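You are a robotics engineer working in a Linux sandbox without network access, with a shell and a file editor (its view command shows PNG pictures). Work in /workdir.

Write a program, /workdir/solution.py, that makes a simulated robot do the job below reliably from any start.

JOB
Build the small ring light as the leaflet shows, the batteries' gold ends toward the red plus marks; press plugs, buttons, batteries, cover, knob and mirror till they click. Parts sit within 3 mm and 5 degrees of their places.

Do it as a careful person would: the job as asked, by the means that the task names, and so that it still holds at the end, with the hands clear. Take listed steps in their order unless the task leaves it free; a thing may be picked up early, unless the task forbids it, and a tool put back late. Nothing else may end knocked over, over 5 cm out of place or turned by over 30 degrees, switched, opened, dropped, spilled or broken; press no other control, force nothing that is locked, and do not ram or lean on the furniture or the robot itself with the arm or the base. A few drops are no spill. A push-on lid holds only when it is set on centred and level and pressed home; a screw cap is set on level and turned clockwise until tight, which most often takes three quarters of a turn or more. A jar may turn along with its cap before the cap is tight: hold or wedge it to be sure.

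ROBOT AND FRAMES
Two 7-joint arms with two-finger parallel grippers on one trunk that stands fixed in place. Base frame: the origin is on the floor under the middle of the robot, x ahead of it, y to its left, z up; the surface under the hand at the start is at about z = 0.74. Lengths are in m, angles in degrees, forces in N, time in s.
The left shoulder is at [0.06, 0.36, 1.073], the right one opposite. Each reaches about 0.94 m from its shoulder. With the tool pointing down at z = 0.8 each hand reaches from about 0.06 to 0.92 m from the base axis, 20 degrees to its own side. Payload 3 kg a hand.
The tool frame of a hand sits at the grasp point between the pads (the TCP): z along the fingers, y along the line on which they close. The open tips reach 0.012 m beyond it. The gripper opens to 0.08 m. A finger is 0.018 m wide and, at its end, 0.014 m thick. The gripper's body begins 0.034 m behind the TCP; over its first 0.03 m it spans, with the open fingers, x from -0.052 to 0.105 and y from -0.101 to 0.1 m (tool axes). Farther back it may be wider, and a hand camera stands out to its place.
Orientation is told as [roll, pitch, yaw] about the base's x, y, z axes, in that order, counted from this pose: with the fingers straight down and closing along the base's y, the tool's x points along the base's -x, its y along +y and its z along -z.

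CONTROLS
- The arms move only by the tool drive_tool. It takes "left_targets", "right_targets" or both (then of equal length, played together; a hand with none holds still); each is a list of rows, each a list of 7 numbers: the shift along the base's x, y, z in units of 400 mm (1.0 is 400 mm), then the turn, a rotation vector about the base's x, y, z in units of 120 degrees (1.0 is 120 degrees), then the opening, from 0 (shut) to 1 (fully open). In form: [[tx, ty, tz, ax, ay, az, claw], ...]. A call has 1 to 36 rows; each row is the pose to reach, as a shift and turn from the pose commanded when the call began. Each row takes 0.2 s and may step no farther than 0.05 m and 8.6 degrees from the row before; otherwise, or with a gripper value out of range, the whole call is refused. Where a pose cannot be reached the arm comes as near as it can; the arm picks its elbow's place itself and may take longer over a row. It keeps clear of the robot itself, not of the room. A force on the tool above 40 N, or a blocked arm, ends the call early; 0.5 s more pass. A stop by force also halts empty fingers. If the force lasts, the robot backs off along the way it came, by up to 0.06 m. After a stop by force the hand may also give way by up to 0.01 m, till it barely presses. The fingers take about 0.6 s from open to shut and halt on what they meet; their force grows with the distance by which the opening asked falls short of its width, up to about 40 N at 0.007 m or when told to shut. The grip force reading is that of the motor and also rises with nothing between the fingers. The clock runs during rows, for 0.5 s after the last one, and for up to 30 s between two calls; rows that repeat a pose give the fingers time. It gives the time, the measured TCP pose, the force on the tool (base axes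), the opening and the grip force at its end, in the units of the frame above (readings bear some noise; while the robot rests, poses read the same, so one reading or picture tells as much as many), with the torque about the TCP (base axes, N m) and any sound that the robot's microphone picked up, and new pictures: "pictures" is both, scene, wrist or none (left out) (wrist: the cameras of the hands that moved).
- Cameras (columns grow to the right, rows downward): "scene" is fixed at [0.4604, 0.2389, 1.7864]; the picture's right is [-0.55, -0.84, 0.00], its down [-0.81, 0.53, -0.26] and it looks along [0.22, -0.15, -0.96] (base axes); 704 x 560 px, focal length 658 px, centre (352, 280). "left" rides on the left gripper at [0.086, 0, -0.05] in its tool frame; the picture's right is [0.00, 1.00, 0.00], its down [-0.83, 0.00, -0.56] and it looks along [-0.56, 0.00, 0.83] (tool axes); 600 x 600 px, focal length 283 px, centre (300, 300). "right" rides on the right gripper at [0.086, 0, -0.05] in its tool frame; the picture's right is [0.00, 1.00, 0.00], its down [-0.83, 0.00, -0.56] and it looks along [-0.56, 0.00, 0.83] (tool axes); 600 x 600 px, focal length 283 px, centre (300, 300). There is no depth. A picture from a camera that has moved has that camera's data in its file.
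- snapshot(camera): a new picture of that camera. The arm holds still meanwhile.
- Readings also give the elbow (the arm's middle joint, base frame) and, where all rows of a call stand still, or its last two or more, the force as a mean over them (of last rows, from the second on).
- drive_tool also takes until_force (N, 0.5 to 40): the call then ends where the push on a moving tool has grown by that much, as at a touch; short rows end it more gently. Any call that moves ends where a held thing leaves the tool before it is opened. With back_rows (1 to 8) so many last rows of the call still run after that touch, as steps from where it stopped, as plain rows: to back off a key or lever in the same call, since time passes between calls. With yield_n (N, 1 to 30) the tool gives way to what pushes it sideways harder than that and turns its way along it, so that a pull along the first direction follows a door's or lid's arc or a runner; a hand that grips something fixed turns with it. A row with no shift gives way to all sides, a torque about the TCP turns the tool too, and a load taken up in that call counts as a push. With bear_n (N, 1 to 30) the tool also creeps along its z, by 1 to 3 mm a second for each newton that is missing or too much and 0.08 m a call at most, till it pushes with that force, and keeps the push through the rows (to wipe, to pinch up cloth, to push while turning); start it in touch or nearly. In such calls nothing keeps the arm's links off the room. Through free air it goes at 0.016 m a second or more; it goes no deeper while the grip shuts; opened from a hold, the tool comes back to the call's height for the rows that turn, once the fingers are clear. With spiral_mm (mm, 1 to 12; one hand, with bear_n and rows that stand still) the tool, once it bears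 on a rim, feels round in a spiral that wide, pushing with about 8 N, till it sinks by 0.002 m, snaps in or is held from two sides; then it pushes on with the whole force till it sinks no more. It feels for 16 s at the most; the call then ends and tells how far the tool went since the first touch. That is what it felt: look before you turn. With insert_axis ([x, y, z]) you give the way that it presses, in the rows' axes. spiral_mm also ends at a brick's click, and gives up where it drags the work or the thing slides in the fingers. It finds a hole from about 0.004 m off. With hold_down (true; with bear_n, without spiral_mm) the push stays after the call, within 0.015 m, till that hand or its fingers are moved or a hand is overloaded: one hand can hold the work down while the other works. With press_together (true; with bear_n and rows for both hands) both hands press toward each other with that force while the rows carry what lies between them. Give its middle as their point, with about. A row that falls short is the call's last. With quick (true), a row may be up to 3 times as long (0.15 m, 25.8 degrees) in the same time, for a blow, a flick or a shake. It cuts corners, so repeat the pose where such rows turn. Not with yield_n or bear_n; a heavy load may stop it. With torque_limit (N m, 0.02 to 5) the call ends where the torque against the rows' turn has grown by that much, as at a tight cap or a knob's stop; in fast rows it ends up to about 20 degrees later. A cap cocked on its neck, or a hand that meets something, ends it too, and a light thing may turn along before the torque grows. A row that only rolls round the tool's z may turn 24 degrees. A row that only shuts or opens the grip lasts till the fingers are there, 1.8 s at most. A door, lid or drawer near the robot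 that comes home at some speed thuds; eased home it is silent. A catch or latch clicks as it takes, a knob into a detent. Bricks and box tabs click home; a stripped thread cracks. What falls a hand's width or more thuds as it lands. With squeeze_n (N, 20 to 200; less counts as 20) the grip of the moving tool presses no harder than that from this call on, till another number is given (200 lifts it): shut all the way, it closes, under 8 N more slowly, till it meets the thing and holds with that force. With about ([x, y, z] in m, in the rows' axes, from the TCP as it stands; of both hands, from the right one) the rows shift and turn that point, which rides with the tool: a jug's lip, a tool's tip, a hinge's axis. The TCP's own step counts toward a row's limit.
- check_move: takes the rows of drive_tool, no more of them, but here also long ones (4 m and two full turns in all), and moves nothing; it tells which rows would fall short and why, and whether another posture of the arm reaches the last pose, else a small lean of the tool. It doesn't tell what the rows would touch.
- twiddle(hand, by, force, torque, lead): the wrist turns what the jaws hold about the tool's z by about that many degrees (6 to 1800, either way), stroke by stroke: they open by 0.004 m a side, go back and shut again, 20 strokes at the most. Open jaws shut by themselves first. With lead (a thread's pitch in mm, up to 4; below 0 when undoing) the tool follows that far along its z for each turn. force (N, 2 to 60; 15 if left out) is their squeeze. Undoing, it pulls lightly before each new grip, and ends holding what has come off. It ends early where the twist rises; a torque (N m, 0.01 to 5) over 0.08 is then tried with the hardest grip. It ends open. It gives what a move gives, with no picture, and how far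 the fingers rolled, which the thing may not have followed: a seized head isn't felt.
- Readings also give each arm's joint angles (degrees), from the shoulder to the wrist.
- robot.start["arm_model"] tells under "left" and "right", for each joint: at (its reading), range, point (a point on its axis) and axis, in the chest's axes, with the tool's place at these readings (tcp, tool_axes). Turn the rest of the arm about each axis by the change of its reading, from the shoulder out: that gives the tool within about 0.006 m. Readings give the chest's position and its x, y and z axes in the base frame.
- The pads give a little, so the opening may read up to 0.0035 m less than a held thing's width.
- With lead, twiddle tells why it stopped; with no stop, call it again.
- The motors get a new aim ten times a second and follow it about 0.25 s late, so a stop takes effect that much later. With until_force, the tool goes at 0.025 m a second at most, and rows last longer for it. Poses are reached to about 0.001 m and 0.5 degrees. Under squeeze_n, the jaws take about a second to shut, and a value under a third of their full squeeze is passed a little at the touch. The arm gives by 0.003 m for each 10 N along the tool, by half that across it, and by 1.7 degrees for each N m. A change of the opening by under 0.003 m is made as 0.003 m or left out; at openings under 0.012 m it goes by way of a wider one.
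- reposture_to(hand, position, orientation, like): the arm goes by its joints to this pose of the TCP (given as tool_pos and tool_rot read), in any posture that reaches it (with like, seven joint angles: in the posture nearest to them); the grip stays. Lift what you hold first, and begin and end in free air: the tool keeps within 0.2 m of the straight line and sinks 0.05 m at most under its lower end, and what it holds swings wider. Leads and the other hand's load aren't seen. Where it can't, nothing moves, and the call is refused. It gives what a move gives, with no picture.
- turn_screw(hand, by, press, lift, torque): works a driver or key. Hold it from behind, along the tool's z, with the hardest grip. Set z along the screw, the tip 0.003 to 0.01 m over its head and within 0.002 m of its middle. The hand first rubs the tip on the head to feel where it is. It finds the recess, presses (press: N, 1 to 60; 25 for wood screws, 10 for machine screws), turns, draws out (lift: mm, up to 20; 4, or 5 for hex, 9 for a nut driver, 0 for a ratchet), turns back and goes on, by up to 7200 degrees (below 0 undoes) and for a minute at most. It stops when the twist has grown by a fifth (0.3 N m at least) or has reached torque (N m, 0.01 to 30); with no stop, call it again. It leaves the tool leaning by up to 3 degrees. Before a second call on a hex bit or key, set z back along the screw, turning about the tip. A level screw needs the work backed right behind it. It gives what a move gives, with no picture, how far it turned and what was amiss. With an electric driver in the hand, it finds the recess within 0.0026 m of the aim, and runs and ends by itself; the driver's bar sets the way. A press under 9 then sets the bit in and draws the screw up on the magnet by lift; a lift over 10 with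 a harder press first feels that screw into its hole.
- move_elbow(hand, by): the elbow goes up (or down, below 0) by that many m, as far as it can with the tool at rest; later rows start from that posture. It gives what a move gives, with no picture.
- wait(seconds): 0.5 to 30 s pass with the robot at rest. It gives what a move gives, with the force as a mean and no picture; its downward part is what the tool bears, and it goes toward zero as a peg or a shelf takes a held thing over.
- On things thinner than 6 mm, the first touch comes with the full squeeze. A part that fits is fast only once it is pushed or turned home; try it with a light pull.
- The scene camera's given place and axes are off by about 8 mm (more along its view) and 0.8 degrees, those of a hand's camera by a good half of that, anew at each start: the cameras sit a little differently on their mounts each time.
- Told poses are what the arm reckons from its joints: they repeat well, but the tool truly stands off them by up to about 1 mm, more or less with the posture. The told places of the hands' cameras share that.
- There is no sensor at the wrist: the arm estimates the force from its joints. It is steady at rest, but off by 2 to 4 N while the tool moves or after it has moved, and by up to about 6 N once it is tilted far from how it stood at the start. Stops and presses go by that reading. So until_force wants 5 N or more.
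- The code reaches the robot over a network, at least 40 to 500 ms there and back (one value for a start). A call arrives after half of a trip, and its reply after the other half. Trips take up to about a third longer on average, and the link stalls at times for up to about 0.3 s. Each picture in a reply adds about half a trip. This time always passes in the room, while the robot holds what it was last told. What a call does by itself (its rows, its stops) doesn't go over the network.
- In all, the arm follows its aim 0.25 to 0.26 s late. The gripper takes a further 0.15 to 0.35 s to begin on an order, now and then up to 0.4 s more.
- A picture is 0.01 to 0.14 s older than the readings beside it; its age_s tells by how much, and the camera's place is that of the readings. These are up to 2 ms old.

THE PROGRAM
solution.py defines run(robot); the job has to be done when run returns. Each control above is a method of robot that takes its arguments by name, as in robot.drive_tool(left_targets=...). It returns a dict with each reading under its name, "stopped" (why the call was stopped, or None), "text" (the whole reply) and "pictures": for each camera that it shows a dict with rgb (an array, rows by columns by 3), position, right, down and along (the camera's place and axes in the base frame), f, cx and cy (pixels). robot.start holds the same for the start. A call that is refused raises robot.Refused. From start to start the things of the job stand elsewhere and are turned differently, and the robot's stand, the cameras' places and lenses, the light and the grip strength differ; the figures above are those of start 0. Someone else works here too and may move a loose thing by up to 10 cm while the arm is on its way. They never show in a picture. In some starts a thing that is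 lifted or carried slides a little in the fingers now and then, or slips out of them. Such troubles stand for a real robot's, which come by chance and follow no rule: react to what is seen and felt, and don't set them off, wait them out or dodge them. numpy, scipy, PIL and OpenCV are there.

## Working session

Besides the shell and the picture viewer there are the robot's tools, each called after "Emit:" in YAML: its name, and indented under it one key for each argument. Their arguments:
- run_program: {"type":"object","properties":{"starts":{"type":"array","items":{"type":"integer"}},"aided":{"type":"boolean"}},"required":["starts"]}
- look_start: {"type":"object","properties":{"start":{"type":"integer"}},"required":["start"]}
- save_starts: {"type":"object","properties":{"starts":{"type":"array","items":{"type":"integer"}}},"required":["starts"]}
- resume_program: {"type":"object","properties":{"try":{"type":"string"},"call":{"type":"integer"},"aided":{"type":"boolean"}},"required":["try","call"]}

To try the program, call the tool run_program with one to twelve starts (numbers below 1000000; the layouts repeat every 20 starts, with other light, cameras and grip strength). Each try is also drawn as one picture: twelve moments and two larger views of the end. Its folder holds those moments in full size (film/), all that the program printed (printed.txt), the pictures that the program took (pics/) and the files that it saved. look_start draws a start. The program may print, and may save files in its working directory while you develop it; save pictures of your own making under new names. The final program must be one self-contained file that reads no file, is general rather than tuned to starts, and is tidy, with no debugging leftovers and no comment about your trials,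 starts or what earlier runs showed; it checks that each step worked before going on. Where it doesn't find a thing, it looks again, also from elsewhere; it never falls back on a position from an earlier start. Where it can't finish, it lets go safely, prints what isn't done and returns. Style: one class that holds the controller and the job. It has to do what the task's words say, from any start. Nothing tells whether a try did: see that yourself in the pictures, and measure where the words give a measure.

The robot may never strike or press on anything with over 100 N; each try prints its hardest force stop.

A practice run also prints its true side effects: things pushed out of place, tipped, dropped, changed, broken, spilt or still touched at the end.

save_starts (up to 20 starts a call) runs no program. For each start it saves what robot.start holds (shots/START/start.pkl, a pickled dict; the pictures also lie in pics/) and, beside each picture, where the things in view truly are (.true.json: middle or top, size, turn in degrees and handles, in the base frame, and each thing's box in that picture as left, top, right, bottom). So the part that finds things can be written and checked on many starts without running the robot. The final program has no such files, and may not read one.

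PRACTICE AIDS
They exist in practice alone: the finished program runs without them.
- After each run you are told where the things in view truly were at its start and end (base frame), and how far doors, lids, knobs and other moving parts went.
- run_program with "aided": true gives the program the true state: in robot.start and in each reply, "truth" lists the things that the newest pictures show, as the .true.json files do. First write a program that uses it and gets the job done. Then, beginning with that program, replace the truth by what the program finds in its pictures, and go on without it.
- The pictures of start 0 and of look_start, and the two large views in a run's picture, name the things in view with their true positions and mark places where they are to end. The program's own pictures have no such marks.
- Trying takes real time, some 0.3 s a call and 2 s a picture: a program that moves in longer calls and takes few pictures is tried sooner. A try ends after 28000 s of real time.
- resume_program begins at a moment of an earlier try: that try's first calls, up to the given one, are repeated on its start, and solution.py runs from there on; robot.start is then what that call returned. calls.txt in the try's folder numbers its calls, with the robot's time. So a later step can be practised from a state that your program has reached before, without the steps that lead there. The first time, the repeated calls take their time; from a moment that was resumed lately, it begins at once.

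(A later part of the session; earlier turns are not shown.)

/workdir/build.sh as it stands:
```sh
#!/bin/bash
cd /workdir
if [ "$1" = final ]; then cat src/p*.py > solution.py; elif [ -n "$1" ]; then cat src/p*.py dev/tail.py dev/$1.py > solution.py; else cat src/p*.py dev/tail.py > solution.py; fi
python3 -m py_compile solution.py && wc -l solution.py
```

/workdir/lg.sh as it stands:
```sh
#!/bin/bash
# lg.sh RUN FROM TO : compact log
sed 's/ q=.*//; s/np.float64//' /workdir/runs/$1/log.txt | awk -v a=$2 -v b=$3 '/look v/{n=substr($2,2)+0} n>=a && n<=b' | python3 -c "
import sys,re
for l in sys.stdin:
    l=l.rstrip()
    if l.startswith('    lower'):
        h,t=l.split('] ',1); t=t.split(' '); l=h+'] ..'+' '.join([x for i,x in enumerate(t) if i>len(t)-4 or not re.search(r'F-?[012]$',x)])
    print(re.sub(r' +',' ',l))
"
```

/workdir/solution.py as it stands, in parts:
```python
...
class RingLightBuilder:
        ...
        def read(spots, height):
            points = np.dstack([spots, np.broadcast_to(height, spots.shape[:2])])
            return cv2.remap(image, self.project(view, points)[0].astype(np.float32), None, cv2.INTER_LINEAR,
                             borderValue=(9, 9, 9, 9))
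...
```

Emit:
run_program:
  starts: [200,201,202,203,204,205,206,207,208,209,210,211]

```text
start 200: the program ran to its end; ended at 790 s after 564 calls; force stops 0; side effects: none; picture: runs/024_start200/film.png
truly, at the start (base frame, m): ring light housing middle [0.738, 0.167, 0.753], turned -96.0 degrees; curved lamp board middle [0.786, 0.476, 0.757], turned -95.0 degrees; curved diffuser middle [0.771, -0.206, 0.75], turned -87.0 degrees; curved lamp board middle [0.728, 0.481, 0.757], turned -95.0 degrees; curved diffuser middle [0.713, -0.209, 0.75], turned -87.0 degrees; curved lamp board middle [0.671, 0.486, 0.757], turned -95.0 degrees; curved diffuser middle [0.655, -0.212, 0.75], turned -87.0 degrees; link plug middle [0.776, 0.346, 0.748], turned -95.0 degrees; lock button middle [0.766, -0.076, 0.749], turned -87.0 degrees; link plug middle [0.724, 0.351, 0.748], turned -95.0 degrees; lock button middle [0.711, -0.079, 0.749], turned -87.0 degrees; link plug middle [0.672, 0.356, 0.748], turned -95.0 degrees; lock button middle [0.656, -0.082, 0.749], turned -87.0 degrees; blue battery middle [0.598, 0.526, 0.755], turned -95.0 degrees; blue battery middle [0.59, 0.442, 0.755], turned -95.0 degrees; battery cover middle [0.59, -0.249, 0.749], turned -87.0 degrees
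truly, at the end (base frame, m): ring light housing middle [0.646, 0.137, 0.753], turned -107.0 degrees; curved diffuser middle [0.73, 0.16, 0.754], turned -48.0 degrees; curved diffuser middle [0.638, 0.14, 0.754], turned 72.0 degrees; curved diffuser middle [0.702, 0.071, 0.754], turned -168.0 degrees; link plug middle [0.753, 0.104, 0.752], turned -113.0 degrees; lock button middle [0.642, 0.079, 0.766], turned -59.0 degrees; link plug middle [0.676, 0.188, 0.752], turned -174.0 degrees; lock button middle [0.676, 0.188, 0.766], turned -75.0 degrees; link plug middle [0.642, 0.079, 0.752], turned -53.0 degrees; lock button middle [0.753, 0.104, 0.766], turned -75.0 degrees; blue battery middle [0.575, 0.16, 0.757], turned -107.0 degrees; battery cover middle [0.584, 0.157, 0.764], turned -107.0 degrees; dimmer knob middle [0.542, 0.17, 0.757], turned -114.0 degrees; small round mirror middle [0.691, 0.123, 0.757], turned -60.0 degrees; left ring light part tray middle [0.69, 0.442, 0.746], turned -95.0 degrees; right ring light part tray middle [0.676, -0.169, 0.746], turned -87.0 degrees
The ring light is built.

start 201: the program ran to its end; ended at 771 s after 533 calls; force stops 0; side effects: none; picture: runs/024_start201/film.png
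truly, at the start (base frame, m): ring light housing middle [0.608, 0.068, 0.753], turned 101.0 degrees; curved lamp board middle [0.655, 0.392, 0.757], turned -93.0 degrees; curved diffuser middle [0.694, -0.246, 0.75], turned -77.0 degrees; curved lamp board middle [0.597, 0.395, 0.757], turned -93.0 degrees; curved diffuser middle [0.638, -0.259, 0.75], turned -77.0 degrees; curved lamp board middle [0.539, 0.398, 0.757], turned -93.0 degrees; curved diffuser middle [0.581, -0.271, 0.75], turned -77.0 degrees; link plug middle [0.651, 0.262, 0.748], turned -93.0 degrees; lock button middle [0.668, -0.119, 0.749], turned -77.0 degrees; link plug middle [0.599, 0.265, 0.748], turned -93.0 degrees; lock button middle [0.614, -0.131, 0.749], turned -77.0 degrees; link plug middle [0.547, 0.267, 0.748], turned -93.0 degrees; lock button middle [0.561, -0.143, 0.749], turned -77.0 degrees; blue battery middle [0.465, 0.434, 0.755], turned -93.0 degrees; blue battery middle [0.461, 0.349, 0.755], turned -93.0 degrees; battery cover middle [0.523, -0.318, 0.749], turned -77.0 degrees
truly, at the end (base frame, m): ring light housing middle [0.604, 0.07, 0.753], turned 102.0 degrees; curved diffuser middle [0.611, 0.072, 0.754], turned -78.0 degrees; curved diffuser middle [0.542, 0.009, 0.754], turned 162.0 degrees; curved lamp board middle [0.612, 0.072, 0.75], turned -78.0 degrees; curved diffuser middle [0.522, 0.1, 0.754], turned 43.0 degrees; lock button middle [0.579, 0.123, 0.766], turned -50.0 degrees; lock button middle [0.494, 0.046, 0.766], turned -51.0 degrees; lock button middle [0.603, 0.011, 0.766], turned -65.0 degrees; blue battery middle [0.66, 0.082, 0.757], turned 102.0 degrees; blue battery middle [0.677, 0.086, 0.757], turned 102.0 degrees; battery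 cover middle [0.669, 0.084, 0.764], turned -78.0 degrees; dimmer knob middle [0.712, 0.093, 0.757], turned -66.0 degrees; small round mirror middle [0.559, 0.06, 0.757], turned -50.0 degrees; left ring light part tray middle [0.56, 0.355, 0.746], turned -93.0 degrees; right ring light part tray middle [0.594, -0.225, 0.746], turned -77.0 degrees
The ring light is built.

start 202: the program ran to its end; ended at 782 s after 535 calls; force stops 0; side effects: none; picture: runs/024_start202/film.png
truly, at the start (base frame, m): ring light housing middle [0.668, 0.068, 0.753], turned -96.0 degrees; curved lamp board middle [0.723, 0.378, 0.757], turned -92.0 degrees; curved diffuser middle [0.725, -0.278, 0.75], turned -97.0 degrees; curved lamp board middle [0.665, 0.38, 0.757], turned -92.0 degrees; curved diffuser middle [0.668, -0.271, 0.75], turned -97.0 degrees; curved lamp board middle [0.607, 0.382, 0.757], turned -92.0 degrees; curved diffuser middle [0.61, -0.264, 0.75], turned -97.0 degrees; link plug middle [0.719, 0.248, 0.748], turned -92.0 degrees; lock button middle [0.743, -0.149, 0.749], turned -97.0 degrees; link plug middle [0.667, 0.25, 0.748], turned -92.0 degrees; lock button middle [0.688, -0.142, 0.749], turned -97.0 degrees; link plug middle [0.615, 0.252, 0.748], turned -92.0 degrees; lock button middle [0.634, -0.136, 0.749], turned -97.0 degrees; blue battery middle [0.532, 0.418, 0.755], turned -92.0 degrees; blue battery middle [0.529, 0.333, 0.755], turned -92.0 degrees; battery cover middle [0.54, -0.288, 0.749], turned -97.0 degrees
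truly, at the end (base frame, m): ring light housing middle [0.601, 0.037, 0.753], turned -96.0 degrees; curved diffuser middle [0.594, 0.038, 0.754], turned 84.0 degrees; curved diffuser middle [0.679, 0.076, 0.754], turned -35.0 degrees; curved diffuser middle [0.669, -0.017, 0.754], turned -156.0 degrees; link plug middle [0.609, -0.021, 0.752], turned -22.0 degrees; lock button middle [0.62, 0.092, 0.766], turned -88.0 degrees; link plug middle [0.713, 0.026, 0.752], turned -82.0 degrees; lock button middle [0.713, 0.026, 0.766], turned -87.0 degrees; link plug middle [0.62, 0.092, 0.752], turned -143.0 degrees; lock button middle [0.609, -0.021, 0.766], turned -88.0 degrees; blue battery middle [0.527, 0.044, 0.757], turned -96.0 degrees; battery cover middle [0.536, 0.043, 0.764], turned -96.0 degrees; dimmer knob middle [0.492, 0.048, 0.757], turned -83.0 degrees; small round mirror middle [0.647, 0.032, 0.757], turned -88.0 degrees; left ring light part tray middle [0.628, 0.339, 0.746], turned -92.0 degrees; right ring light part tray middle [0.638, -0.225, 0.746], turned -97.0 degrees
The ring light is built.

start 203: the program ran to its end; ended at 708 s after 533 calls; force stops 0; side effects: none; picture: runs/024_start203/film.png
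truly, at the start (base frame, m): ring light housing middle [0.711, 0.003, 0.753], turned -73.0 degrees; curved lamp board middle [0.78, 0.372, 0.757], turned -84.0 degrees; curved diffuser middle [0.755, -0.345, 0.75], turned -95.0 degrees; curved lamp board middle [0.722, 0.366, 0.757], turned -84.0 degrees; curved diffuser middle [0.698, -0.34, 0.75], turned -95.0 degrees; curved lamp board middle [0.664, 0.359, 0.757], turned -84.0 degrees; curved diffuser middle [0.64, -0.335, 0.75], turned -95.0 degrees; link plug middle [0.796, 0.243, 0.748], turned -84.0 degrees; lock button middle [0.768, -0.216, 0.749], turned -95.0 degrees; link plug middle [0.744, 0.237, 0.748], turned -84.0 degrees; lock button middle [0.714, -0.211, 0.749], turned -95.0 degrees; link plug middle [0.693, 0.231, 0.748], turned -84.0 degrees; lock button middle [0.659, -0.207, 0.749], turned -95.0 degrees; blue battery middle [0.585, 0.383, 0.755], turned -84.0 degrees; blue battery middle [0.595, 0.299, 0.755], turned -84.0 degrees; battery cover middle [0.57, -0.363, 0.749], turned -95.0 degrees
truly, at the end (base frame, m): ring light housing middle [0.626, -0.026, 0.753], turned -48.0 degrees; curved diffuser middle [0.65, 0.057, 0.754], turned 11.0 degrees; curved diffuser middle [0.712, -0.012, 0.754], turned -109.0 degrees; curved diffuser middle [0.62, -0.031, 0.754], turned 131.0 degrees; link plug middle [0.71, 0.048, 0.752], turned -26.0 degrees; lock button middle [0.674, -0.06, 0.766], turned -98.0 degrees; lock button middle [0.598, 0.026, 0.766], turned -68.0 degrees; lock button middle [0.71, 0.048, 0.766], turned -69.0 degrees; blue battery middle [0.57, -0.076, 0.757], turned -48.0 degrees; battery cover middle [0.577, -0.07, 0.764], turned -48.0 degrees; dimmer knob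 middle [0.544, -0.099, 0.757], turned -26.0 degrees; small round mirror middle [0.66, 0.005, 0.757], turned -68.0 degrees; right ring light part tray middle [0.666, -0.296, 0.746], turned -95.0 degrees; left ring light part tray middle [0.693, 0.32, 0.746], turned -84.0 degrees
The ring light is built.

start 204: the program ran to its end; ended at 910 s after 582 calls; force stops 0; side effects: none; picture: runs/024_start204/film.png
truly, at the start (base frame, m): ring light housing middle [0.652, 0.096, 0.753], turned 82.0 degrees; curved lamp board middle [0.716, 0.451, 0.757], turned -79.0 degrees; curved diffuser middle [0.748, -0.232, 0.75], turned -85.0 degrees; curved lamp board middle [0.66, 0.44, 0.757], turned -79.0 degrees; curved diffuser middle [0.69, -0.237, 0.75], turned -85.0 degrees; curved lamp board middle [0.603, 0.428, 0.757], turned -79.0 degrees; curved diffuser middle [0.633, -0.243, 0.75], turned -85.0 degrees; link plug middle [0.744, 0.324, 0.748], turned -79.0 degrees; lock button middle [0.738, -0.102, 0.749], turned -85.0 degrees; link plug middle [0.693, 0.314, 0.748], turned -79.0 degrees; lock button middle [0.683, -0.107, 0.749], turned -85.0 degrees; link plug middle [0.642, 0.304, 0.748], turned -79.0 degrees; lock button middle [0.628, -0.112, 0.749], turned -85.0 degrees; blue battery middle [0.522, 0.446, 0.755], turned -79.0 degrees; blue battery middle [0.538, 0.362, 0.755], turned -79.0 degrees; battery cover middle [0.569, -0.282, 0.749], turned -85.0 degrees
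truly, at the end (base frame, m): ring light housing middle [0.592, 0.121, 0.753], turned 82.0 degrees; curved lamp board middle [0.599, 0.12, 0.75], turned -98.0 degrees; curved diffuser middle [0.525, 0.177, 0.754], turned 22.0 degrees; curved diffuser middle [0.512, 0.084, 0.754], turned 142.0 degrees; curved diffuser middle [0.599, 0.12, 0.754], turned -98.0 degrees; lock button middle [0.48, 0.136, 0.766], turned -47.0 degrees; link plug middle [0.571, 0.066, 0.753], turned -146.0 degrees; lock button middle [0.571, 0.066, 0.766], turned -47.0 degrees; lock button middle [0.586, 0.18, 0.766], turned -47.0 degrees; blue battery middle [0.648, 0.114, 0.757], turned 82.0 degrees; blue battery middle [0.666, 0.111, 0.757], turned 82.0 degrees; battery cover middle [0.657, 0.113, 0.764], turned -97.0 degrees; dimmer knob middle [0.7, 0.107, 0.757], turned -72.0 degrees; small round mirror middle [0.546, 0.127, 0.757], turned -47.0 degrees; left ring light part tray middle [0.634, 0.392, 0.746], turned -79.0 degrees; right ring light part tray middle [0.651, -0.199, 0.746], turned -85.0 degrees
T: the pictures of the housing do not agree
The ring light is built.

start 205: the program ran to its end; ended at 710 s after 523 calls; force stops 0; side effects: none; picture: runs/024_start205/film.png
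truly, at the start (base frame, m): ring light housing middle [0.534, 0.06, 0.753], turned -85.0 degrees; curved lamp board middle [0.604, 0.36, 0.757], turned -88.0 degrees; curved diffuser middle [0.609, -0.343, 0.75], turned -96.0 degrees; curved lamp board middle [0.546, 0.358, 0.757], turned -88.0 degrees; curved diffuser middle [0.551, -0.336, 0.75], turned -96.0 degrees; curved lamp board middle [0.488, 0.356, 0.757], turned -88.0 degrees; curved diffuser middle [0.494, -0.33, 0.75], turned -96.0 degrees; link plug middle [0.611, 0.23, 0.748], turned -88.0 degrees; lock button middle [0.625, -0.214, 0.749], turned -96.0 degrees; link plug middle [0.559, 0.228, 0.748], turned -88.0 degrees; lock button middle [0.57, -0.208, 0.749], turned -96.0 degrees; link plug middle [0.507, 0.227, 0.748], turned -88.0 degrees; lock button middle [0.515, -0.202, 0.749], turned -96.0 degrees; blue battery middle [0.411, 0.386, 0.755], turned -88.0 degrees; blue battery middle [0.414, 0.301, 0.755], turned -88.0 degrees; battery cover middle [0.423, -0.356, 0.749], turned -96.0 degrees
truly, at the end (base frame, m): ring light housing middle [0.531, 0.059, 0.753], turned -84.0 degrees; curved diffuser middle [0.6, 0.113, 0.754], turned -25.0 degrees; curved diffuser middle [0.524, 0.059, 0.754], turned 96.0 degrees; curved diffuser middle [0.609, 0.021, 0.754], turned -144.0 degrees; link plug middle [0.55, 0.004, 0.752], turned 173.0 degrees; lock button middle [0.55, 0.004, 0.766], turned -75.0 degrees; link plug middle [0.643, 0.07, 0.752], turned -67.0 degrees; lock button middle [0.539, 0.118, 0.766], turned -76.0 degrees; link plug middle [0.539, 0.118, 0.752], turned -127.0 degrees; lock button middle [0.643, 0.07, 0.766], turned -105.0 degrees; blue battery middle [0.457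, 0.052, 0.757], turned -84.0 degrees; battery cover middle [0.466, 0.053, 0.764], turned -84.0 degrees; dimmer knob middle [0.422, 0.049, 0.757], turned -68.0 degrees; small round mirror middle [0.578, 0.064, 0.757], turned -75.0 degrees; left ring light part tray middle [0.516, 0.315, 0.746], turned -88.0 degrees; right ring light part tray middle [0.521, -0.291, 0.746], turned -96.0 degrees
The ring light is built.

start 206: the program ran to its end; ended at 805 s after 594 calls; force stops 0; side effects: none; picture: runs/024_start206/film.png
truly, at the start (base frame, m): ring light housing middle [0.732, 0.196, 0.753], turned -98.0 degrees; curved lamp board middle [0.796, 0.503, 0.757], turned -104.0 degrees; curved diffuser middle [0.787, -0.108, 0.75], turned -90.0 degrees; curved lamp board middle [0.74, 0.518, 0.757], turned -104.0 degrees; curved diffuser middle [0.729, -0.108, 0.75], turned -90.0 degrees; curved lamp board middle [0.684, 0.532, 0.757], turned -104.0 degrees; curved diffuser middle [0.671, -0.107, 0.75], turned -90.0 degrees; link plug middle [0.766, 0.377, 0.748], turned -104.0 degrees; lock button middle [0.789, 0.022, 0.749], turned -90.0 degrees; link plug middle [0.715, 0.39, 0.748], turned -104.0 degrees; lock button middle [0.734, 0.022, 0.749], turned -90.0 degrees; link plug middle [0.665, 0.403, 0.748], turned -104.0 degrees; lock button middle [0.679, 0.022, 0.749], turned -90.0 degrees; blue battery middle [0.618, 0.583, 0.755], turned -104.0 degrees; blue battery middle [0.597, 0.501, 0.755], turned -104.0 degrees; battery cover middle [0.603, -0.14, 0.749], turned -90.0 degrees
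truly, at the end (base frame, m): ring light housing middle [0.695, 0.199, 0.753], turned -98.0 degrees; curved diffuser middle [0.687, 0.2, 0.754], turned 82.0 degrees; curved diffuser middle [0.761, 0.143, 0.754], turned -158.0 degrees; curved diffuser middle [0.774, 0.235, 0.754], turned -38.0 degrees; link plug middle [0.806, 0.183, 0.752], turned -114.0 degrees; lock button middle [0.7, 0.14, 0.766], turned -68.0 degrees; lock button middle [0.716, 0.253, 0.766], turned -68.0 degrees; link plug middle [0.7, 0.14, 0.753], turned -54.0 degrees; lock button middle [0.806, 0.183, 0.766], turned -68.0 degrees; blue battery middle [0.638, 0.206, 0.757], turned -98.0 degrees; blue battery middle [0.621, 0.209, 0.757], turned -98.0 degrees; battery cover middle [0.63, 0.208, 0.764], turned -98.0 degrees; dimmer knob middle [0.586, 0.214, 0.757], turned -112.0 degrees; small round mirror middle [0.741, 0.192, 0.757], turned -69.0 degrees; left ring light part tray middle [0.696, 0.486, 0.746], turned -104.0 degrees
The ring light is built.

start 207: the program ran to its end; ended at 894 s after 614 calls; force stops 0; side effects: none; picture: runs/024_start207/film.png
truly, at the start (base frame, m): ring light housing middle [0.758, -0.039, 0.753], turned 97.0 degrees; curved lamp board middle [0.846, 0.295, 0.757], turned -106.0 degrees; curved diffuser middle [0.836, -0.387, 0.75], turned -95.0 degrees; curved lamp board middle [0.79, 0.311, 0.757], turned -106.0 degrees; curved diffuser middle [0.778, -0.382, 0.75], turned -95.0 degrees; curved lamp board middle [0.734, 0.327, 0.757], turned -106.0 degrees; curved diffuser middle [0.72, -0.377, 0.75], turned -95.0 degrees; link plug middle [0.811, 0.17, 0.748], turned -106.0 degrees; lock button middle [0.849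, -0.257, 0.749], turned -95.0 degrees; link plug middle [0.761, 0.184, 0.748], turned -106.0 degrees; lock button middle [0.794, -0.253, 0.749], turned -95.0 degrees; link plug middle [0.712, 0.198, 0.748], turned -106.0 degrees; lock button middle [0.739, -0.248, 0.749], turned -95.0 degrees; blue battery middle [0.67, 0.38, 0.755], turned -106.0 degrees; blue battery middle [0.647, 0.298, 0.755], turned -106.0 degrees; battery cover middle [0.651, -0.405, 0.749], turned -95.0 degrees
truly, at the end (base frame, m): ring light housing middle [0.675, 0.008, 0.753], turned 122.0 degrees; curved diffuser middle [0.588, 0.008, 0.754], turned 62.0 degrees; curved diffuser middle [0.682, 0.012, 0.754], turned -58.0 degrees; curved diffuser middle [0.638, -0.071, 0.754], turned -177.0 degrees; link plug middle [0.694, -0.047, 0.752], turned -119.0 degrees; lock button middle [0.633, 0.049, 0.766], turned -63.0 degrees; link plug middle [0.58, -0.052, 0.752], turned -59.0 degrees; lock button middle [0.694, -0.047, 0.766], turned -77.0 degrees; link plug middle [0.633, 0.049, 0.752], turned -179.0 degrees; lock button middle [0.58, -0.052, 0.766], turned -77.0 degrees; blue battery middle [0.738, 0.048, 0.757], turned 122.0 degrees; blue battery middle [0.723, 0.038, 0.757], turned 122.0 degrees; battery cover middle [0.73, 0.043, 0.764], turned -58.0 degrees; dimmer knob middle [0.768, 0.067, 0.757], turned -59.0 degrees; small round mirror middle [0.636, -0.017, 0.757], turned -62.0 degrees; right ring light part tray middle [0.747, -0.337, 0.746], turned -95.0 degrees
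The ring light is built.

start 208: the program ran to its end; ended at 832 s after 531 calls; force stops 0; side effects: none; picture: runs/024_start208/film.png
truly, at the start (base frame, m): ring light housing middle [0.548, 0.043, 0.753], turned -94.0 degrees; curved lamp board middle [0.605, 0.358, 0.757], turned -88.0 degrees; curved diffuser middle [0.621, -0.281, 0.75], turned -96.0 degrees; curved lamp board middle [0.547, 0.356, 0.757], turned -88.0 degrees; curved diffuser middle [0.563, -0.275, 0.75], turned -96.0 degrees; curved lamp board middle [0.489, 0.354, 0.757], turned -88.0 degrees; curved diffuser middle [0.506, -0.269, 0.75], turned -96.0 degrees; link plug middle [0.611, 0.228, 0.748], turned -88.0 degrees; lock button middle [0.636, -0.152, 0.749], turned -96.0 degrees; link plug middle [0.559, 0.226, 0.748], turned -88.0 degrees; lock button middle [0.581, -0.146, 0.749], turned -96.0 degrees; link plug middle [0.507, 0.224, 0.748], turned -88.0 degrees; lock button middle [0.527, -0.141, 0.749], turned -96.0 degrees; blue battery middle [0.411, 0.384, 0.755], turned -88.0 degrees; blue battery middle [0.414, 0.299, 0.755], turned -88.0 degrees; battery cover middle [0.435, -0.295, 0.749], turned -96.0 degrees
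truly, at the end (base frame, m): ring light housing middle [0.544, 0.045, 0.753], turned -95.0 degrees; curved diffuser middle [0.536, 0.045, 0.754], turned 86.0 degrees; curved diffuser middle [0.621, 0.086, 0.754], turned -35.0 degrees; curved diffuser middle [0.614, -0.007, 0.754], turned -154.0 degrees; link plug middle [0.553, -0.013, 0.753], turned 165.0 degrees; lock button middle [0.562, 0.101, 0.766], turned -56.0 degrees; link plug middle [0.656, 0.036, 0.753], turned -75.0 degrees; lock button middle [0.656, 0.036, 0.766], turned -85.0 degrees; lock button middle [0.553, -0.013, 0.766], turned -101.0 degrees; blue battery middle [0.47, 0.051, 0.757], turned -94.0 degrees; battery cover middle [0.479, 0.05, 0.764], turned -94.0 degrees; dimmer knob middle [0.435, 0.054, 0.757], turned -78.0 degrees; small round mirror middle [0.59, 0.041, 0.757], turned -101.0 degrees; left ring light part tray middle [0.514, 0.313, 0.746], turned -88.0 degrees; right ring light part tray middle [0.533, -0.23, 0.746], turned -96.0 degrees
T: the diffuser was not where it had been
The ring light is built.

start 209: the program ran to its end; ended at 1018 s after 642 calls; force stops 0; side effects: none; picture: runs/024_start209/film.png
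truly, at the start (base frame, m): ring light housing middle [0.697, 0.166, 0.753], turned -91.0 degrees; curved lamp board middle [0.761, 0.477, 0.757], turned -93.0 degrees; curved diffuser middle [0.791, -0.207, 0.75], turned -75.0 degrees; curved lamp board middle [0.703, 0.48, 0.757], turned -93.0 degrees; curved diffuser middle [0.735, -0.223, 0.75], turned -75.0 degrees; curved lamp board middle [0.645, 0.484, 0.757], turned -93.0 degrees; curved diffuser middle [0.679, -0.238, 0.75], turned -75.0 degrees; link plug middle [0.755, 0.347, 0.748], turned -93.0 degrees; lock button middle [0.758, -0.081, 0.749], turned -75.0 degrees; link plug middle [0.703, 0.35, 0.748], turned -93.0 degrees; lock button middle [0.705, -0.096, 0.749], turned -75.0 degrees; link plug middle [0.651, 0.353, 0.748], turned -93.0 degrees; lock button middle [0.652, -0.11, 0.749], turned -75.0 degrees; blue battery middle [0.571, 0.521, 0.755], turned -93.0 degrees; blue battery middle [0.566, 0.436, 0.755], turned -93.0 degrees; battery cover middle [0.623, -0.287, 0.749], turned -75.0 degrees
truly, at the end (base frame, m): ring light housing middle [0.69, 0.166, 0.753], turned -90.0 degrees; curved diffuser middle [0.682, 0.167, 0.754], turned 90.0 degrees; curved diffuser middle [0.763, 0.119, 0.754], turned -150.0 degrees; curved diffuser middle [0.763, 0.213, 0.754], turned -30.0 degrees; link plug middle [0.703, 0.109, 0.752], turned -52.0 degrees; lock button middle [0.802, 0.167, 0.766], turned -29.0 degrees; link plug middle [0.802, 0.167, 0.752], turned -94.0 degrees; lock button middle [0.703, 0.224, 0.766], turned -44.0 degrees; link plug middle [0.703, 0.224, 0.753], turned -154.0 degrees; lock button middle [0.703, 0.109, 0.766], turned -60.0 degrees; blue battery middle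 [0.615, 0.166, 0.757], turned -90.0 degrees; battery cover middle [0.624, 0.166, 0.764], turned -90.0 degrees; dimmer knob middle [0.58, 0.166, 0.757], turned -93.0 degrees; small round mirror middle [0.736, 0.167, 0.757], turned -59.0 degrees; left ring light part tray middle [0.666, 0.44, 0.746], turned -94.0 degrees; right ring light part tray middle [0.69, -0.191, 0.746], turned -75.0 degrees
T: the plug was not where it had been
The ring light is built.

start 210: the program ran to its end; ended at 700 s after 533 calls; force stops 0; side effects: none; picture: runs/024_start210/film.png
truly, at the start (base frame, m): ring light housing middle [0.593, -0.042, 0.753], turned 86.0 degrees; curved lamp board middle [0.621, 0.34, 0.757], turned -93.0 degrees; curved diffuser middle [0.641, -0.349, 0.75], turned -78.0 degrees; curved lamp board middle [0.564, 0.343, 0.757], turned -93.0 degrees; curved diffuser middle [0.585, -0.361, 0.75], turned -78.0 degrees; curved lamp board middle [0.506, 0.347, 0.757], turned -93.0 degrees; curved diffuser middle [0.528, -0.373, 0.75], turned -78.0 degrees; link plug middle [0.616, 0.21, 0.748], turned -93.0 degrees; lock button middle [0.616, -0.221, 0.749], turned -78.0 degrees; link plug middle [0.564, 0.213, 0.748], turned -93.0 degrees; lock button middle [0.562, -0.233, 0.749], turned -78.0 degrees; link plug middle [0.512, 0.216, 0.748], turned -93.0 degrees; lock button middle [0.508, -0.244, 0.749], turned -78.0 degrees; blue battery middle [0.432, 0.384, 0.755], turned -93.0 degrees; blue battery middle [0.427, 0.299, 0.755], turned -93.0 degrees; battery cover middle [0.469, -0.42, 0.749], turned -78.0 degrees
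truly, at the end (base frame, m): ring light housing middle [0.588, -0.042, 0.753], turned 87.0 degrees; curved lamp board middle [0.517, 0.008, 0.75], turned 27.0 degrees; curved diffuser middle [0.595, -0.043, 0.754], turned -93.0 degrees; curved diffuser middle [0.512, -0.085, 0.754], turned 147.0 degrees; curved diffuser middle [0.517, 0.008, 0.754], turned 27.0 degrees; lock button middle [0.577, 0.015, 0.766], turned -66.0 degrees; link plug middle [0.571, -0.099, 0.753], turned -137.0 degrees; lock button middle [0.571, -0.099, 0.766], turned -66.0 degrees; link plug middle [0.577, 0.015, 0.752], turned -21.0 degrees; lock button middle [0.475, -0.036, 0.766], turned -66.0 degrees; blue battery middle [0.644, -0.046, 0.757], turned 86.0 degrees; blue battery middle [0.662, -0.047, 0.757], turned 87.0 degrees; battery cover middle [0.653, -0.046, 0.764], turned -93.0 degrees; dimmer knob middle [0.697, -0.049, 0.757], turned -82.0 degrees; small round mirror middle [0.541, -0.04, 0.757], turned -66.0 degrees; left ring light part tray middle [0.526, 0.304, 0.746], turned -93.0 degrees
The ring light is built.

start 211: the program ran to its end; ended at 694 s after 537 calls; force stops 0; side effects: none; picture: runs/024_start211/film.png
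truly, at the start (base frame, m): ring light housing middle [0.525, -0.019, 0.753], turned -79.0 degrees; curved lamp board middle [0.628, 0.291, 0.757], turned -94.0 degrees; curved diffuser middle [0.637, -0.348, 0.75], turned -93.0 degrees; curved lamp board middle [0.57, 0.295, 0.757], turned -94.0 degrees; curved diffuser middle [0.579, -0.345, 0.75], turned -93.0 degrees; curved lamp board middle [0.512, 0.299, 0.757], turned -94.0 degrees; curved diffuser middle [0.521, -0.342, 0.75], turned -93.0 degrees; link plug middle [0.62, 0.161, 0.748], turned -94.0 degrees; lock button middle [0.645, -0.218, 0.749], turned -93.0 degrees; link plug middle [0.568, 0.165, 0.748], turned -94.0 degrees; lock button middle [0.59, -0.216, 0.749], turned -93.0 degrees; link plug middle [0.516, 0.168, 0.748], turned -94.0 degrees; lock button middle [0.535, -0.213, 0.749], turned -93.0 degrees; blue battery middle [0.438, 0.337, 0.755], turned -94.0 degrees; blue battery middle [0.432, 0.252, 0.755], turned -94.0 degrees; battery cover middle [0.452, -0.372, 0.749], turned -93.0 degrees
truly, at the end (base frame, m): ring light housing middle [0.518, -0.022, 0.753], turned -79.0 degrees; curved diffuser middle [0.511, -0.023, 0.754], turned 101.0 degrees; curved diffuser middle [0.581, 0.038, 0.754], turned -19.0 degrees; curved diffuser middle [0.6, -0.054, 0.754], turned -139.0 degrees; link plug middle [0.52, 0.037, 0.752], turned -128.0 degrees; lock button middle [0.542, -0.075, 0.766], turned -67.0 degrees; link plug middle [0.628, 0.0, 0.753], turned -65.0 degrees; lock button middle [0.52, 0.037, 0.766], turned -66.0 degrees; link plug middle [0.542, -0.075, 0.752], turned -127.0 degrees; lock button middle [0.628, 0.0, 0.766], turned -67.0 degrees; blue battery middle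 [0.445, -0.036, 0.758], turned -79.0 degrees; battery cover middle [0.454, -0.035, 0.764], turned -79.0 degrees; dimmer knob middle [0.411, -0.043, 0.757], turned -52.0 degrees; small round mirror middle [0.564, -0.013, 0.757], turned -66.0 degrees; right ring light part tray middle [0.546, -0.301, 0.746], turned -93.0 degrees; left ring light part tray middle [0.532, 0.255, 0.746], turned -94.0 degrees
T: the fingers closed to 0.0 mm instead of 15.8 mm
T: the plug was not where it had been
The ring light is built.
```

View /workdir/runs/024_start207/film.png

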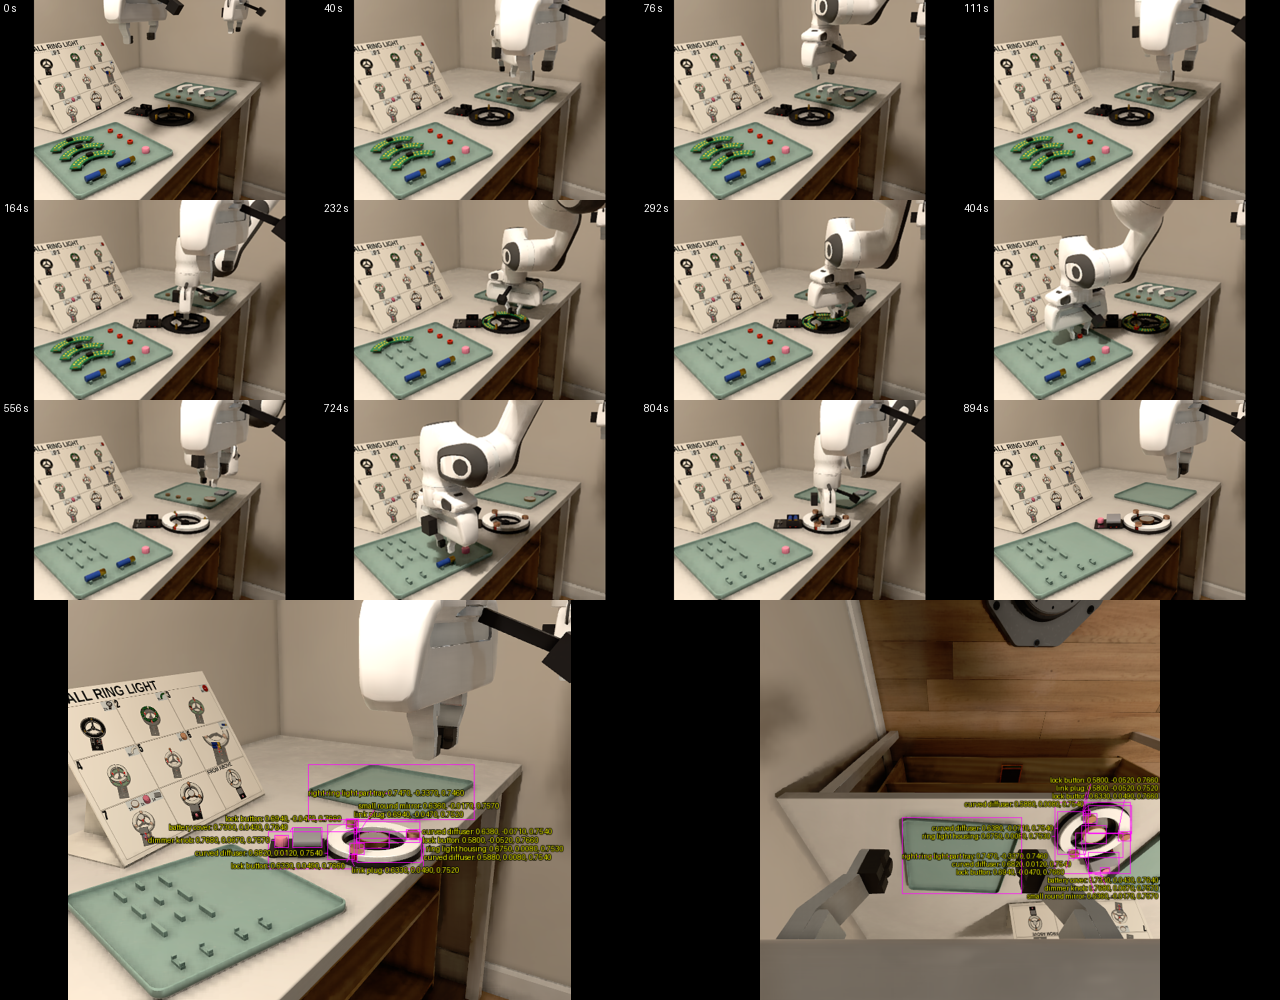

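```bash
cd /workdir; cat sm.py | head -40; python3 sm.py 024 | cut -c1-220 | head -60; for s in 204 208 209 211; do echo == $s; ./lg.sh 024_start$s 1 999 | grep -B6 -A6 TROUBLE | cut -c1-170; done
```

```text
import sys,re,glob
for r in sorted(sum((glob.glob(f'/workdir/runs/{a}*') for a in sys.argv[1:]),[])):
    out=[]
    try: L=open(r+'/log.txt').readlines()
    except FileNotFoundError: continue
    n=0
    for l in L:
        if l.startswith('  look'): n=int(l.split()[1][1:])
        if l.startswith('PLAN'): out.append(l.split()[1][:4]+l.split()[2][0].upper())
        if l.startswith('SLIDE'): out.append('SLIDE')
        if l.startswith('SPOT'): out[-1]+='s'
        if l.startswith('TROUBLE'): out.append(f'<{n}:{l[8:].strip()[:44]}>')
        if l.startswith('    -> '): out[-1]+='*' if 'True' in l else '.'
    print(r[14:],' '.join(out))
024_start200 SLIDE boarL. boarL. boarL. plugL* plugL* plugL* diffR. diffR. diffRs. diffL. buttL* buttR* buttL* battL* battL.* mirrL* knobL..* coveR*
024_start201 boarL. boarL. boarL. plugL* plugL* plugL* diffR. diffR. diffR. buttR* buttR* buttR* battL* battL.* mirrR* knobL..* coveR*
024_start202 SLIDE boarL. boarL. boarL. plugL* plugL* plugL* diffR. diffR. diffR. buttR* buttR* buttR* battL* battL.* mirrR* knobL* coveR*
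024_start203 SLIDE boarL. boarL. boarL. plugL* plugL* plugL* diffR. diffR. diffR. buttR* buttR* buttR* battL* battL.* mirrR* knobL* coveR*
024_start204 <8:the pictures of the housing do not agree adv> boarL. boarL. boarL. plugL* plugL* plugL* diffR. diffR. diffR. buttR* buttL* buttR* battL* battL.* mirrR* knobL* coveR*
024_start205 boarL. boarL. boarL. plugL* plugL* plugL* diffR. diffR. diffR. buttR* buttR* buttR* battL* battL.* mirrR* knobL* coveR*
024_start206 SLIDE boarL. boarL. boarL. plugL* plugL* plugL* diffL. diffRs. diffL. diffRs. diffL. buttL..* buttL* buttLs. buttL* battL* battL.* mirrL* knobL* coveL*
024_start207 SLIDE boarL. boarL. boarLs. boarL. plugL* plugL* plugL* diffR. diffR. diffR. buttR* buttR* buttRs. buttL* battL* battL.* mirrR* knobL* coveR*
024_start208 boarL. boarL. boarL. plugL* plugL* plugL* diffR. diffR <41:the diffuser was not where it had been advan> diffL. diffR. buttR* buttR* buttR* battL* battL.* mirrR* knobL* coveR*
024_start209 boarL. boarL. boarL. plugL* plugL <31:the plug was not where it had been advance>p> plugL* plugL* diffRs. diffL. diffRs. diffL. diffRs. diffL. buttL* buttL* buttRs. buttL...* battL* battL.* mirrL* knobL* cov
024_start210 boarL. boarL. boarL... plugL* plugL* plugL* diffR. diffR. diffR. buttR* buttR* buttR* battL* battL.* mirrR* knobL* coveR*
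024_start211 boarL. boarL. boarL. plugL <28:the fingers closed to 0.0 mm instead of 15.8> plugL <30:the plug was not where it had been advance>p> plugL* plugL* plugL* diffR. diffR. diffR. buttR* buttR* buttR* battL* batt
== 204
 look v006 right [633.6 107.6 814.7 y39.2 s0.2] t=29.2 from look_at
 look v007 right [625.1 111.6 814.9 y89.3 s0.5] t=32.7 from look_at
 park right swivel 74 -> 13
 look v008 right [605.0 59.1 910.6 y64.3 s0.3] t=41.6 from look_at
 find housing [549.0 126.5 739.7 y171.9 s0.0] 1.66
 mount right [549.0 126.5 740.0 y171.9 s0.0] [548.6 128.3 739.9 y171.9 s0.0] 0.1
TROUBLE the pictures of the housing do not agree advance>survey>calibrate
 park right swivel 43 -> 9
 look v009 left [400.1 150.4 1050.0 y0.1 s0.3] t=52.4 from survey
 find housing [544.3 129.0 744.1 y171.9 s0.0] 1.82
 park left swivel 52 -> 8
 look v010 right [400.5 -149.8 1049.9 y0.0 s0.3] t=60.2 from survey
 find housing [544.8 123.9 739.6 y171.5 s0.0] 1.77
== 208
 fit diffuser [620.9 -16.2 747.4 y-64.4 s0.5] step [-0.13 0.38 0.22 0.35 0.37 0.24] sup 0.90
PLAN diffuser right cost 2.9 at [574.4 -276.5 762.0 y-95.8 s0.0] makeshift False cpu 0.1
 look v040 right [611.3 -281.4 802.0 y-95.8 s0.3] t=391.0 from pick
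 park right swivel 92 -> 10
 look v041 right [574.3 -276.5 801.6 y-95.7 s0.3] t=400.5 from pick
 refit diffuser in track_part [575.1 -276.4 743.3 y-6.0 s0.0] step [-0.17 0.16 -0.19 0. -0. -0.18] sup 0.34
TROUBLE the diffuser was not where it had been advance>pick>track_part
 look v042 right [530.2 -283.5 909.5 y9.3 s0.2] t=407.3 from look_at
 find diffuser [530.1 -234.6 743.1 y-8.9 s0.0] 1.88
PLAN diffuser left cost 3.0 at [529.2 -234.5 761.6 y-98.9 s0.0] makeshift False cpu 0.1
 park right swivel 8 -> 11
 look v043 left [476.7 -227.3 801.4 y-99.1 s0.5] t=416.6 from pick
 look v044 left [528.8 -234.5 801.4 y-99.1 s0.4] t=419.2 from pick
== 209
 lower [809.2 163.0 762.2 y-0.9 s0.1] ..9.6(-0.2,-0.1)F3 8.0(-0.2,-0.0)F3 7.5(-0.2,-0.0)F5 7.1(-0.2,0.1)F7/-3,3 6.7(-0.1,-0.0)F9/-4,3 5.5(-0.3,0.2)F8/-2,1 5.1(-0.2,0.2)F9
 -> True 0.7 gap 15.6
PLAN plug left cost 0.6 at [754.6 345.9 758.9 y-0.0 s0.0] makeshift False cpu 0.1
 look v030 left [746.7 390.9 801.6 y-0.0 s0.4] t=254.2 from pick
 look v031 left [754.4 346.3 801.7 y-0.0 s0.4] t=256.8 from pick
 refit plug in track_part [754.3 346.8 743.3 y-0.0 s0.0] step [-0.31 0.94 -0.05 -0. -0. 0. ] sup 0.09
TROUBLE the plug was not where it had been advance>pick>track_part
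 look v032 left [708.5 347.1 909.6 y-1.4 s0.4] t=260.5 from look_at
 find plug [690.9 408.3 743.3 y0.0 s0.0] 1.73
PLAN plug left cost 0.6 at [651.0 352.2 758.9 y-0.0 s0.0] makeshift False cpu 0.2
 look v033 left [642.9 397.4 801.5 y-0.1 s0.3] t=264.1 from pick
 look v034 left [650.7 352.6 801.6 y-0.1 s0.3] t=266.7 from pick
 refit plug in track_part [650.6 352.2 743.7 y-0.0 s0.0] step [-0.35 -0.05 0.31 -0. -0. -0. ] sup 0.85
== 211
PLAN plug left cost 0.2 at [516.7 168.2 759.4 y-30.0 s0.0] makeshift False cpu 0.2
 park left swivel 97 -> 12
 look v027 left [486.0 128.9 801.8 y-29.8 s0.4] t=184.6 from pick
 look v028 left [515.7 167.8 801.5 y-29.9 s0.4] t=186.7 from pick
 refit plug in track_part [516.5 168.5 743.8 y-0.0 s0.0] step [-0.21 0.36 -0.15 -0. 0. -0. ] sup 0.91
 grasp off [-0.53 0.26 -0.68] gap 0.0 F [ 1.9 -2.1 2.9] grip 22.2
TROUBLE the fingers closed to 0.0 mm instead of 15.8 mm advance>pick>grasp>grasp
PLAN plug left cost 0.4 at [516.5 168.5 759.3 y-0.0 s0.0] makeshift False cpu 0.2
 look v029 left [507.9 213.2 802.0 y-0.1 s0.3] t=195.5 from pick
 look v030 left [516.3 168.1 802.2 y-0.0 s0.4] t=197.6 from pick
 refit plug in track_part [515.2 168.2 743.7 y-0.0 s0.0] step [-1.29 -0.32 -0.06 0. 0. -0. ] sup 0.05
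TROUBLE the plug was not where it had been advance>pick>track_part
 look v031 left [473.4 186.0 909.7 y-22.6 s0.5] t=200.3 from look_at
 find plug [559.6 232.6 743.9 y-0.0 s0.0] 1.76
PLAN plug left cost 0.2 at [620.3 160.6 759.4 y-15.0 s0.0] makeshift False cpu 0.2
 look v032 left [623.7 204.1 801.9 y-15.1 s0.5] t=203.8 from pick
 look v033 left [619.8 159.9 801.8 y-15.0 s0.5] t=205.8 from pick
 refit plug in track_part [620.4 161.1 743.8 y0.0 s0.0] step [ 0.09 0.53 -0.12 0. -0. 0. ] sup 0.86
```

```bash
cd /workdir; mkdir -p old/src_c; cp src/* old/src_c/; ./build.sh final; awk 'length>120{print FILENAME": "FNR": "length}' src/*.py; python3 -m pyflakes solution.py 2>&1 | head; python3 - <<'E'
import re,ast
s=open('/workdir/solution.py').read()
t=ast.parse(s)
names=set()
for n in ast.walk(t):
    if isinstance(n,ast.FunctionDef): names.add(n.name)
for n in t.body:
    if isinstance(n,ast.Assign):
        for x in ast.walk(n.targets[0]):
            if isinstance(x,ast.Name): names.add(x.id)
for n in sorted(names):
    c=len(re.findall(r'\b%s\b'%n,s))
    if c<=2: print(n,c,end='; ')
print()
# unused locals
for f in ast.walk(t):
    if isinstance(f,ast.FunctionDef):
        st={x.id for x in ast.walk(f) if isinstance(x,ast.Name) and isinstance(x.ctx,ast.Store)}|{a.arg for a in f.args.args}
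        ld={x.id for x in ast.walk(f) if isinstance(x,ast.Name) and isinstance(x.ctx,ast.Load)}
        u=st-ld-{'_'}
        if u: print(f.name,u)
        if not ast.get_docstring(f) and f.end_lineno-f.lineno>7: print('nodoc',f.name,f.end_lineno-f.lineno)
E
grep -n "#" solution.py | grep -v "# ----" | cut -c1-170
```

```text
1256 solution.py
src/p5_job.py: 59: 123
python3.13: No module named pyflakes
CONTRAST 2; GAMMA 2; HOUSING_TOP 2; LEAFLET_SLOPE 2; PARKED_JOINTS 2; RESTS 2; TINTS 2; __init__ 1; adjust_mount 2; advance 2; better_place 2; bring_housing_near 2; build 2; calibrate 2; chart_table 2; covers 2; find_trays 2; finger_points 2; free_spot 2; guesses 2; housing_shape 2; leaning_grip 2; lies_in 2; make_view 2; part_shapes 2; pick 2; press_home 2; read_plus_marks 2; refit_fallen 2; rim_of 2; rough_mount 2; run 1; search_part 2; settle 2; survey 2; swivel 2; take_white 2; track_part 2; wrong_way_up 2; 
facts {'gap', 'low', 'snug', 'grip', 'colours', 'turn', 'period', 'stand', 'seats', 'release', 'high'}
nodoc __init__ 18
make_view {'self'}
nodoc make_view 10
nodoc build 12
151:PARTS = {  # in the order of the leaflet
163:         "battery": [box(-10.5, 10.5, 16, 21, -3.7, 5), box(-10.5, 10.5, -21, -16, -3.7, 5)]}  # fixed to the tray
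164:TUMBLERS = ("plug", "button", "knob")  # the parts that can be stood up again when they have fallen over
168:# For each colour, the mix of red, green and blue that drops when one steps off it.
174:# For each colour, the least and the most of log(red/green), log(blue/green) and log(brightness),
175:# all against the table top.
184:# The camera on a hand. A hand's frame is level when its fingers point down; they close along y.
195:HOUSING_TOP = 29  # a part that is this high above the table touches nothing on the housing
196:MARGIN = 9  # how much wider than a part the fingers open to take it
197:PATIENCE = 24  # how many steps may pass without a seat being filled
198:CARRY = 62  # the height above the table at which a hand travels
199:REACH = 785  # how far from its shoulder a level hand works
201:# Charts of the table are arrays with one entry for each point of this grid.
300:        self.ground = np.full(GRID.shape[:2], -1, np.float32)  # the height of free, flat ground, else -1
301:        self.fixed = np.zeros(GRID.shape[:2], np.float32)  # the height of tray rims and of the leaflet
302:        self.tops = self.fixed  # the same, with what else the gripper's body has to stay above
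304:        self.first_heading = None  # that of the housing, once the table has been surveyed
310:        self.fallen = set()  # the kinds of which a part has slipped out of the fingers
381:        keep &= (colours != "black") | (points[:, 2] > 2.5)  # lower edges blend into their own shadow
403:        sharp = np.einsum("nsc,nc->ns", sharp, sharp[rows, best])  # along the step in colour that is really there
530:        weight = np.cumsum(np.sum(lever @ np.linalg.pinv(lever.T @ lever) * lever, 1))  # ends and corners tell most
816:        lift = 0.09 if kind == "board" else -0.04  # a leaning finger has to stay above a board's lamps
1174:        depth = 10 if crowded else known.snug  # a finger lands on the other battery
```

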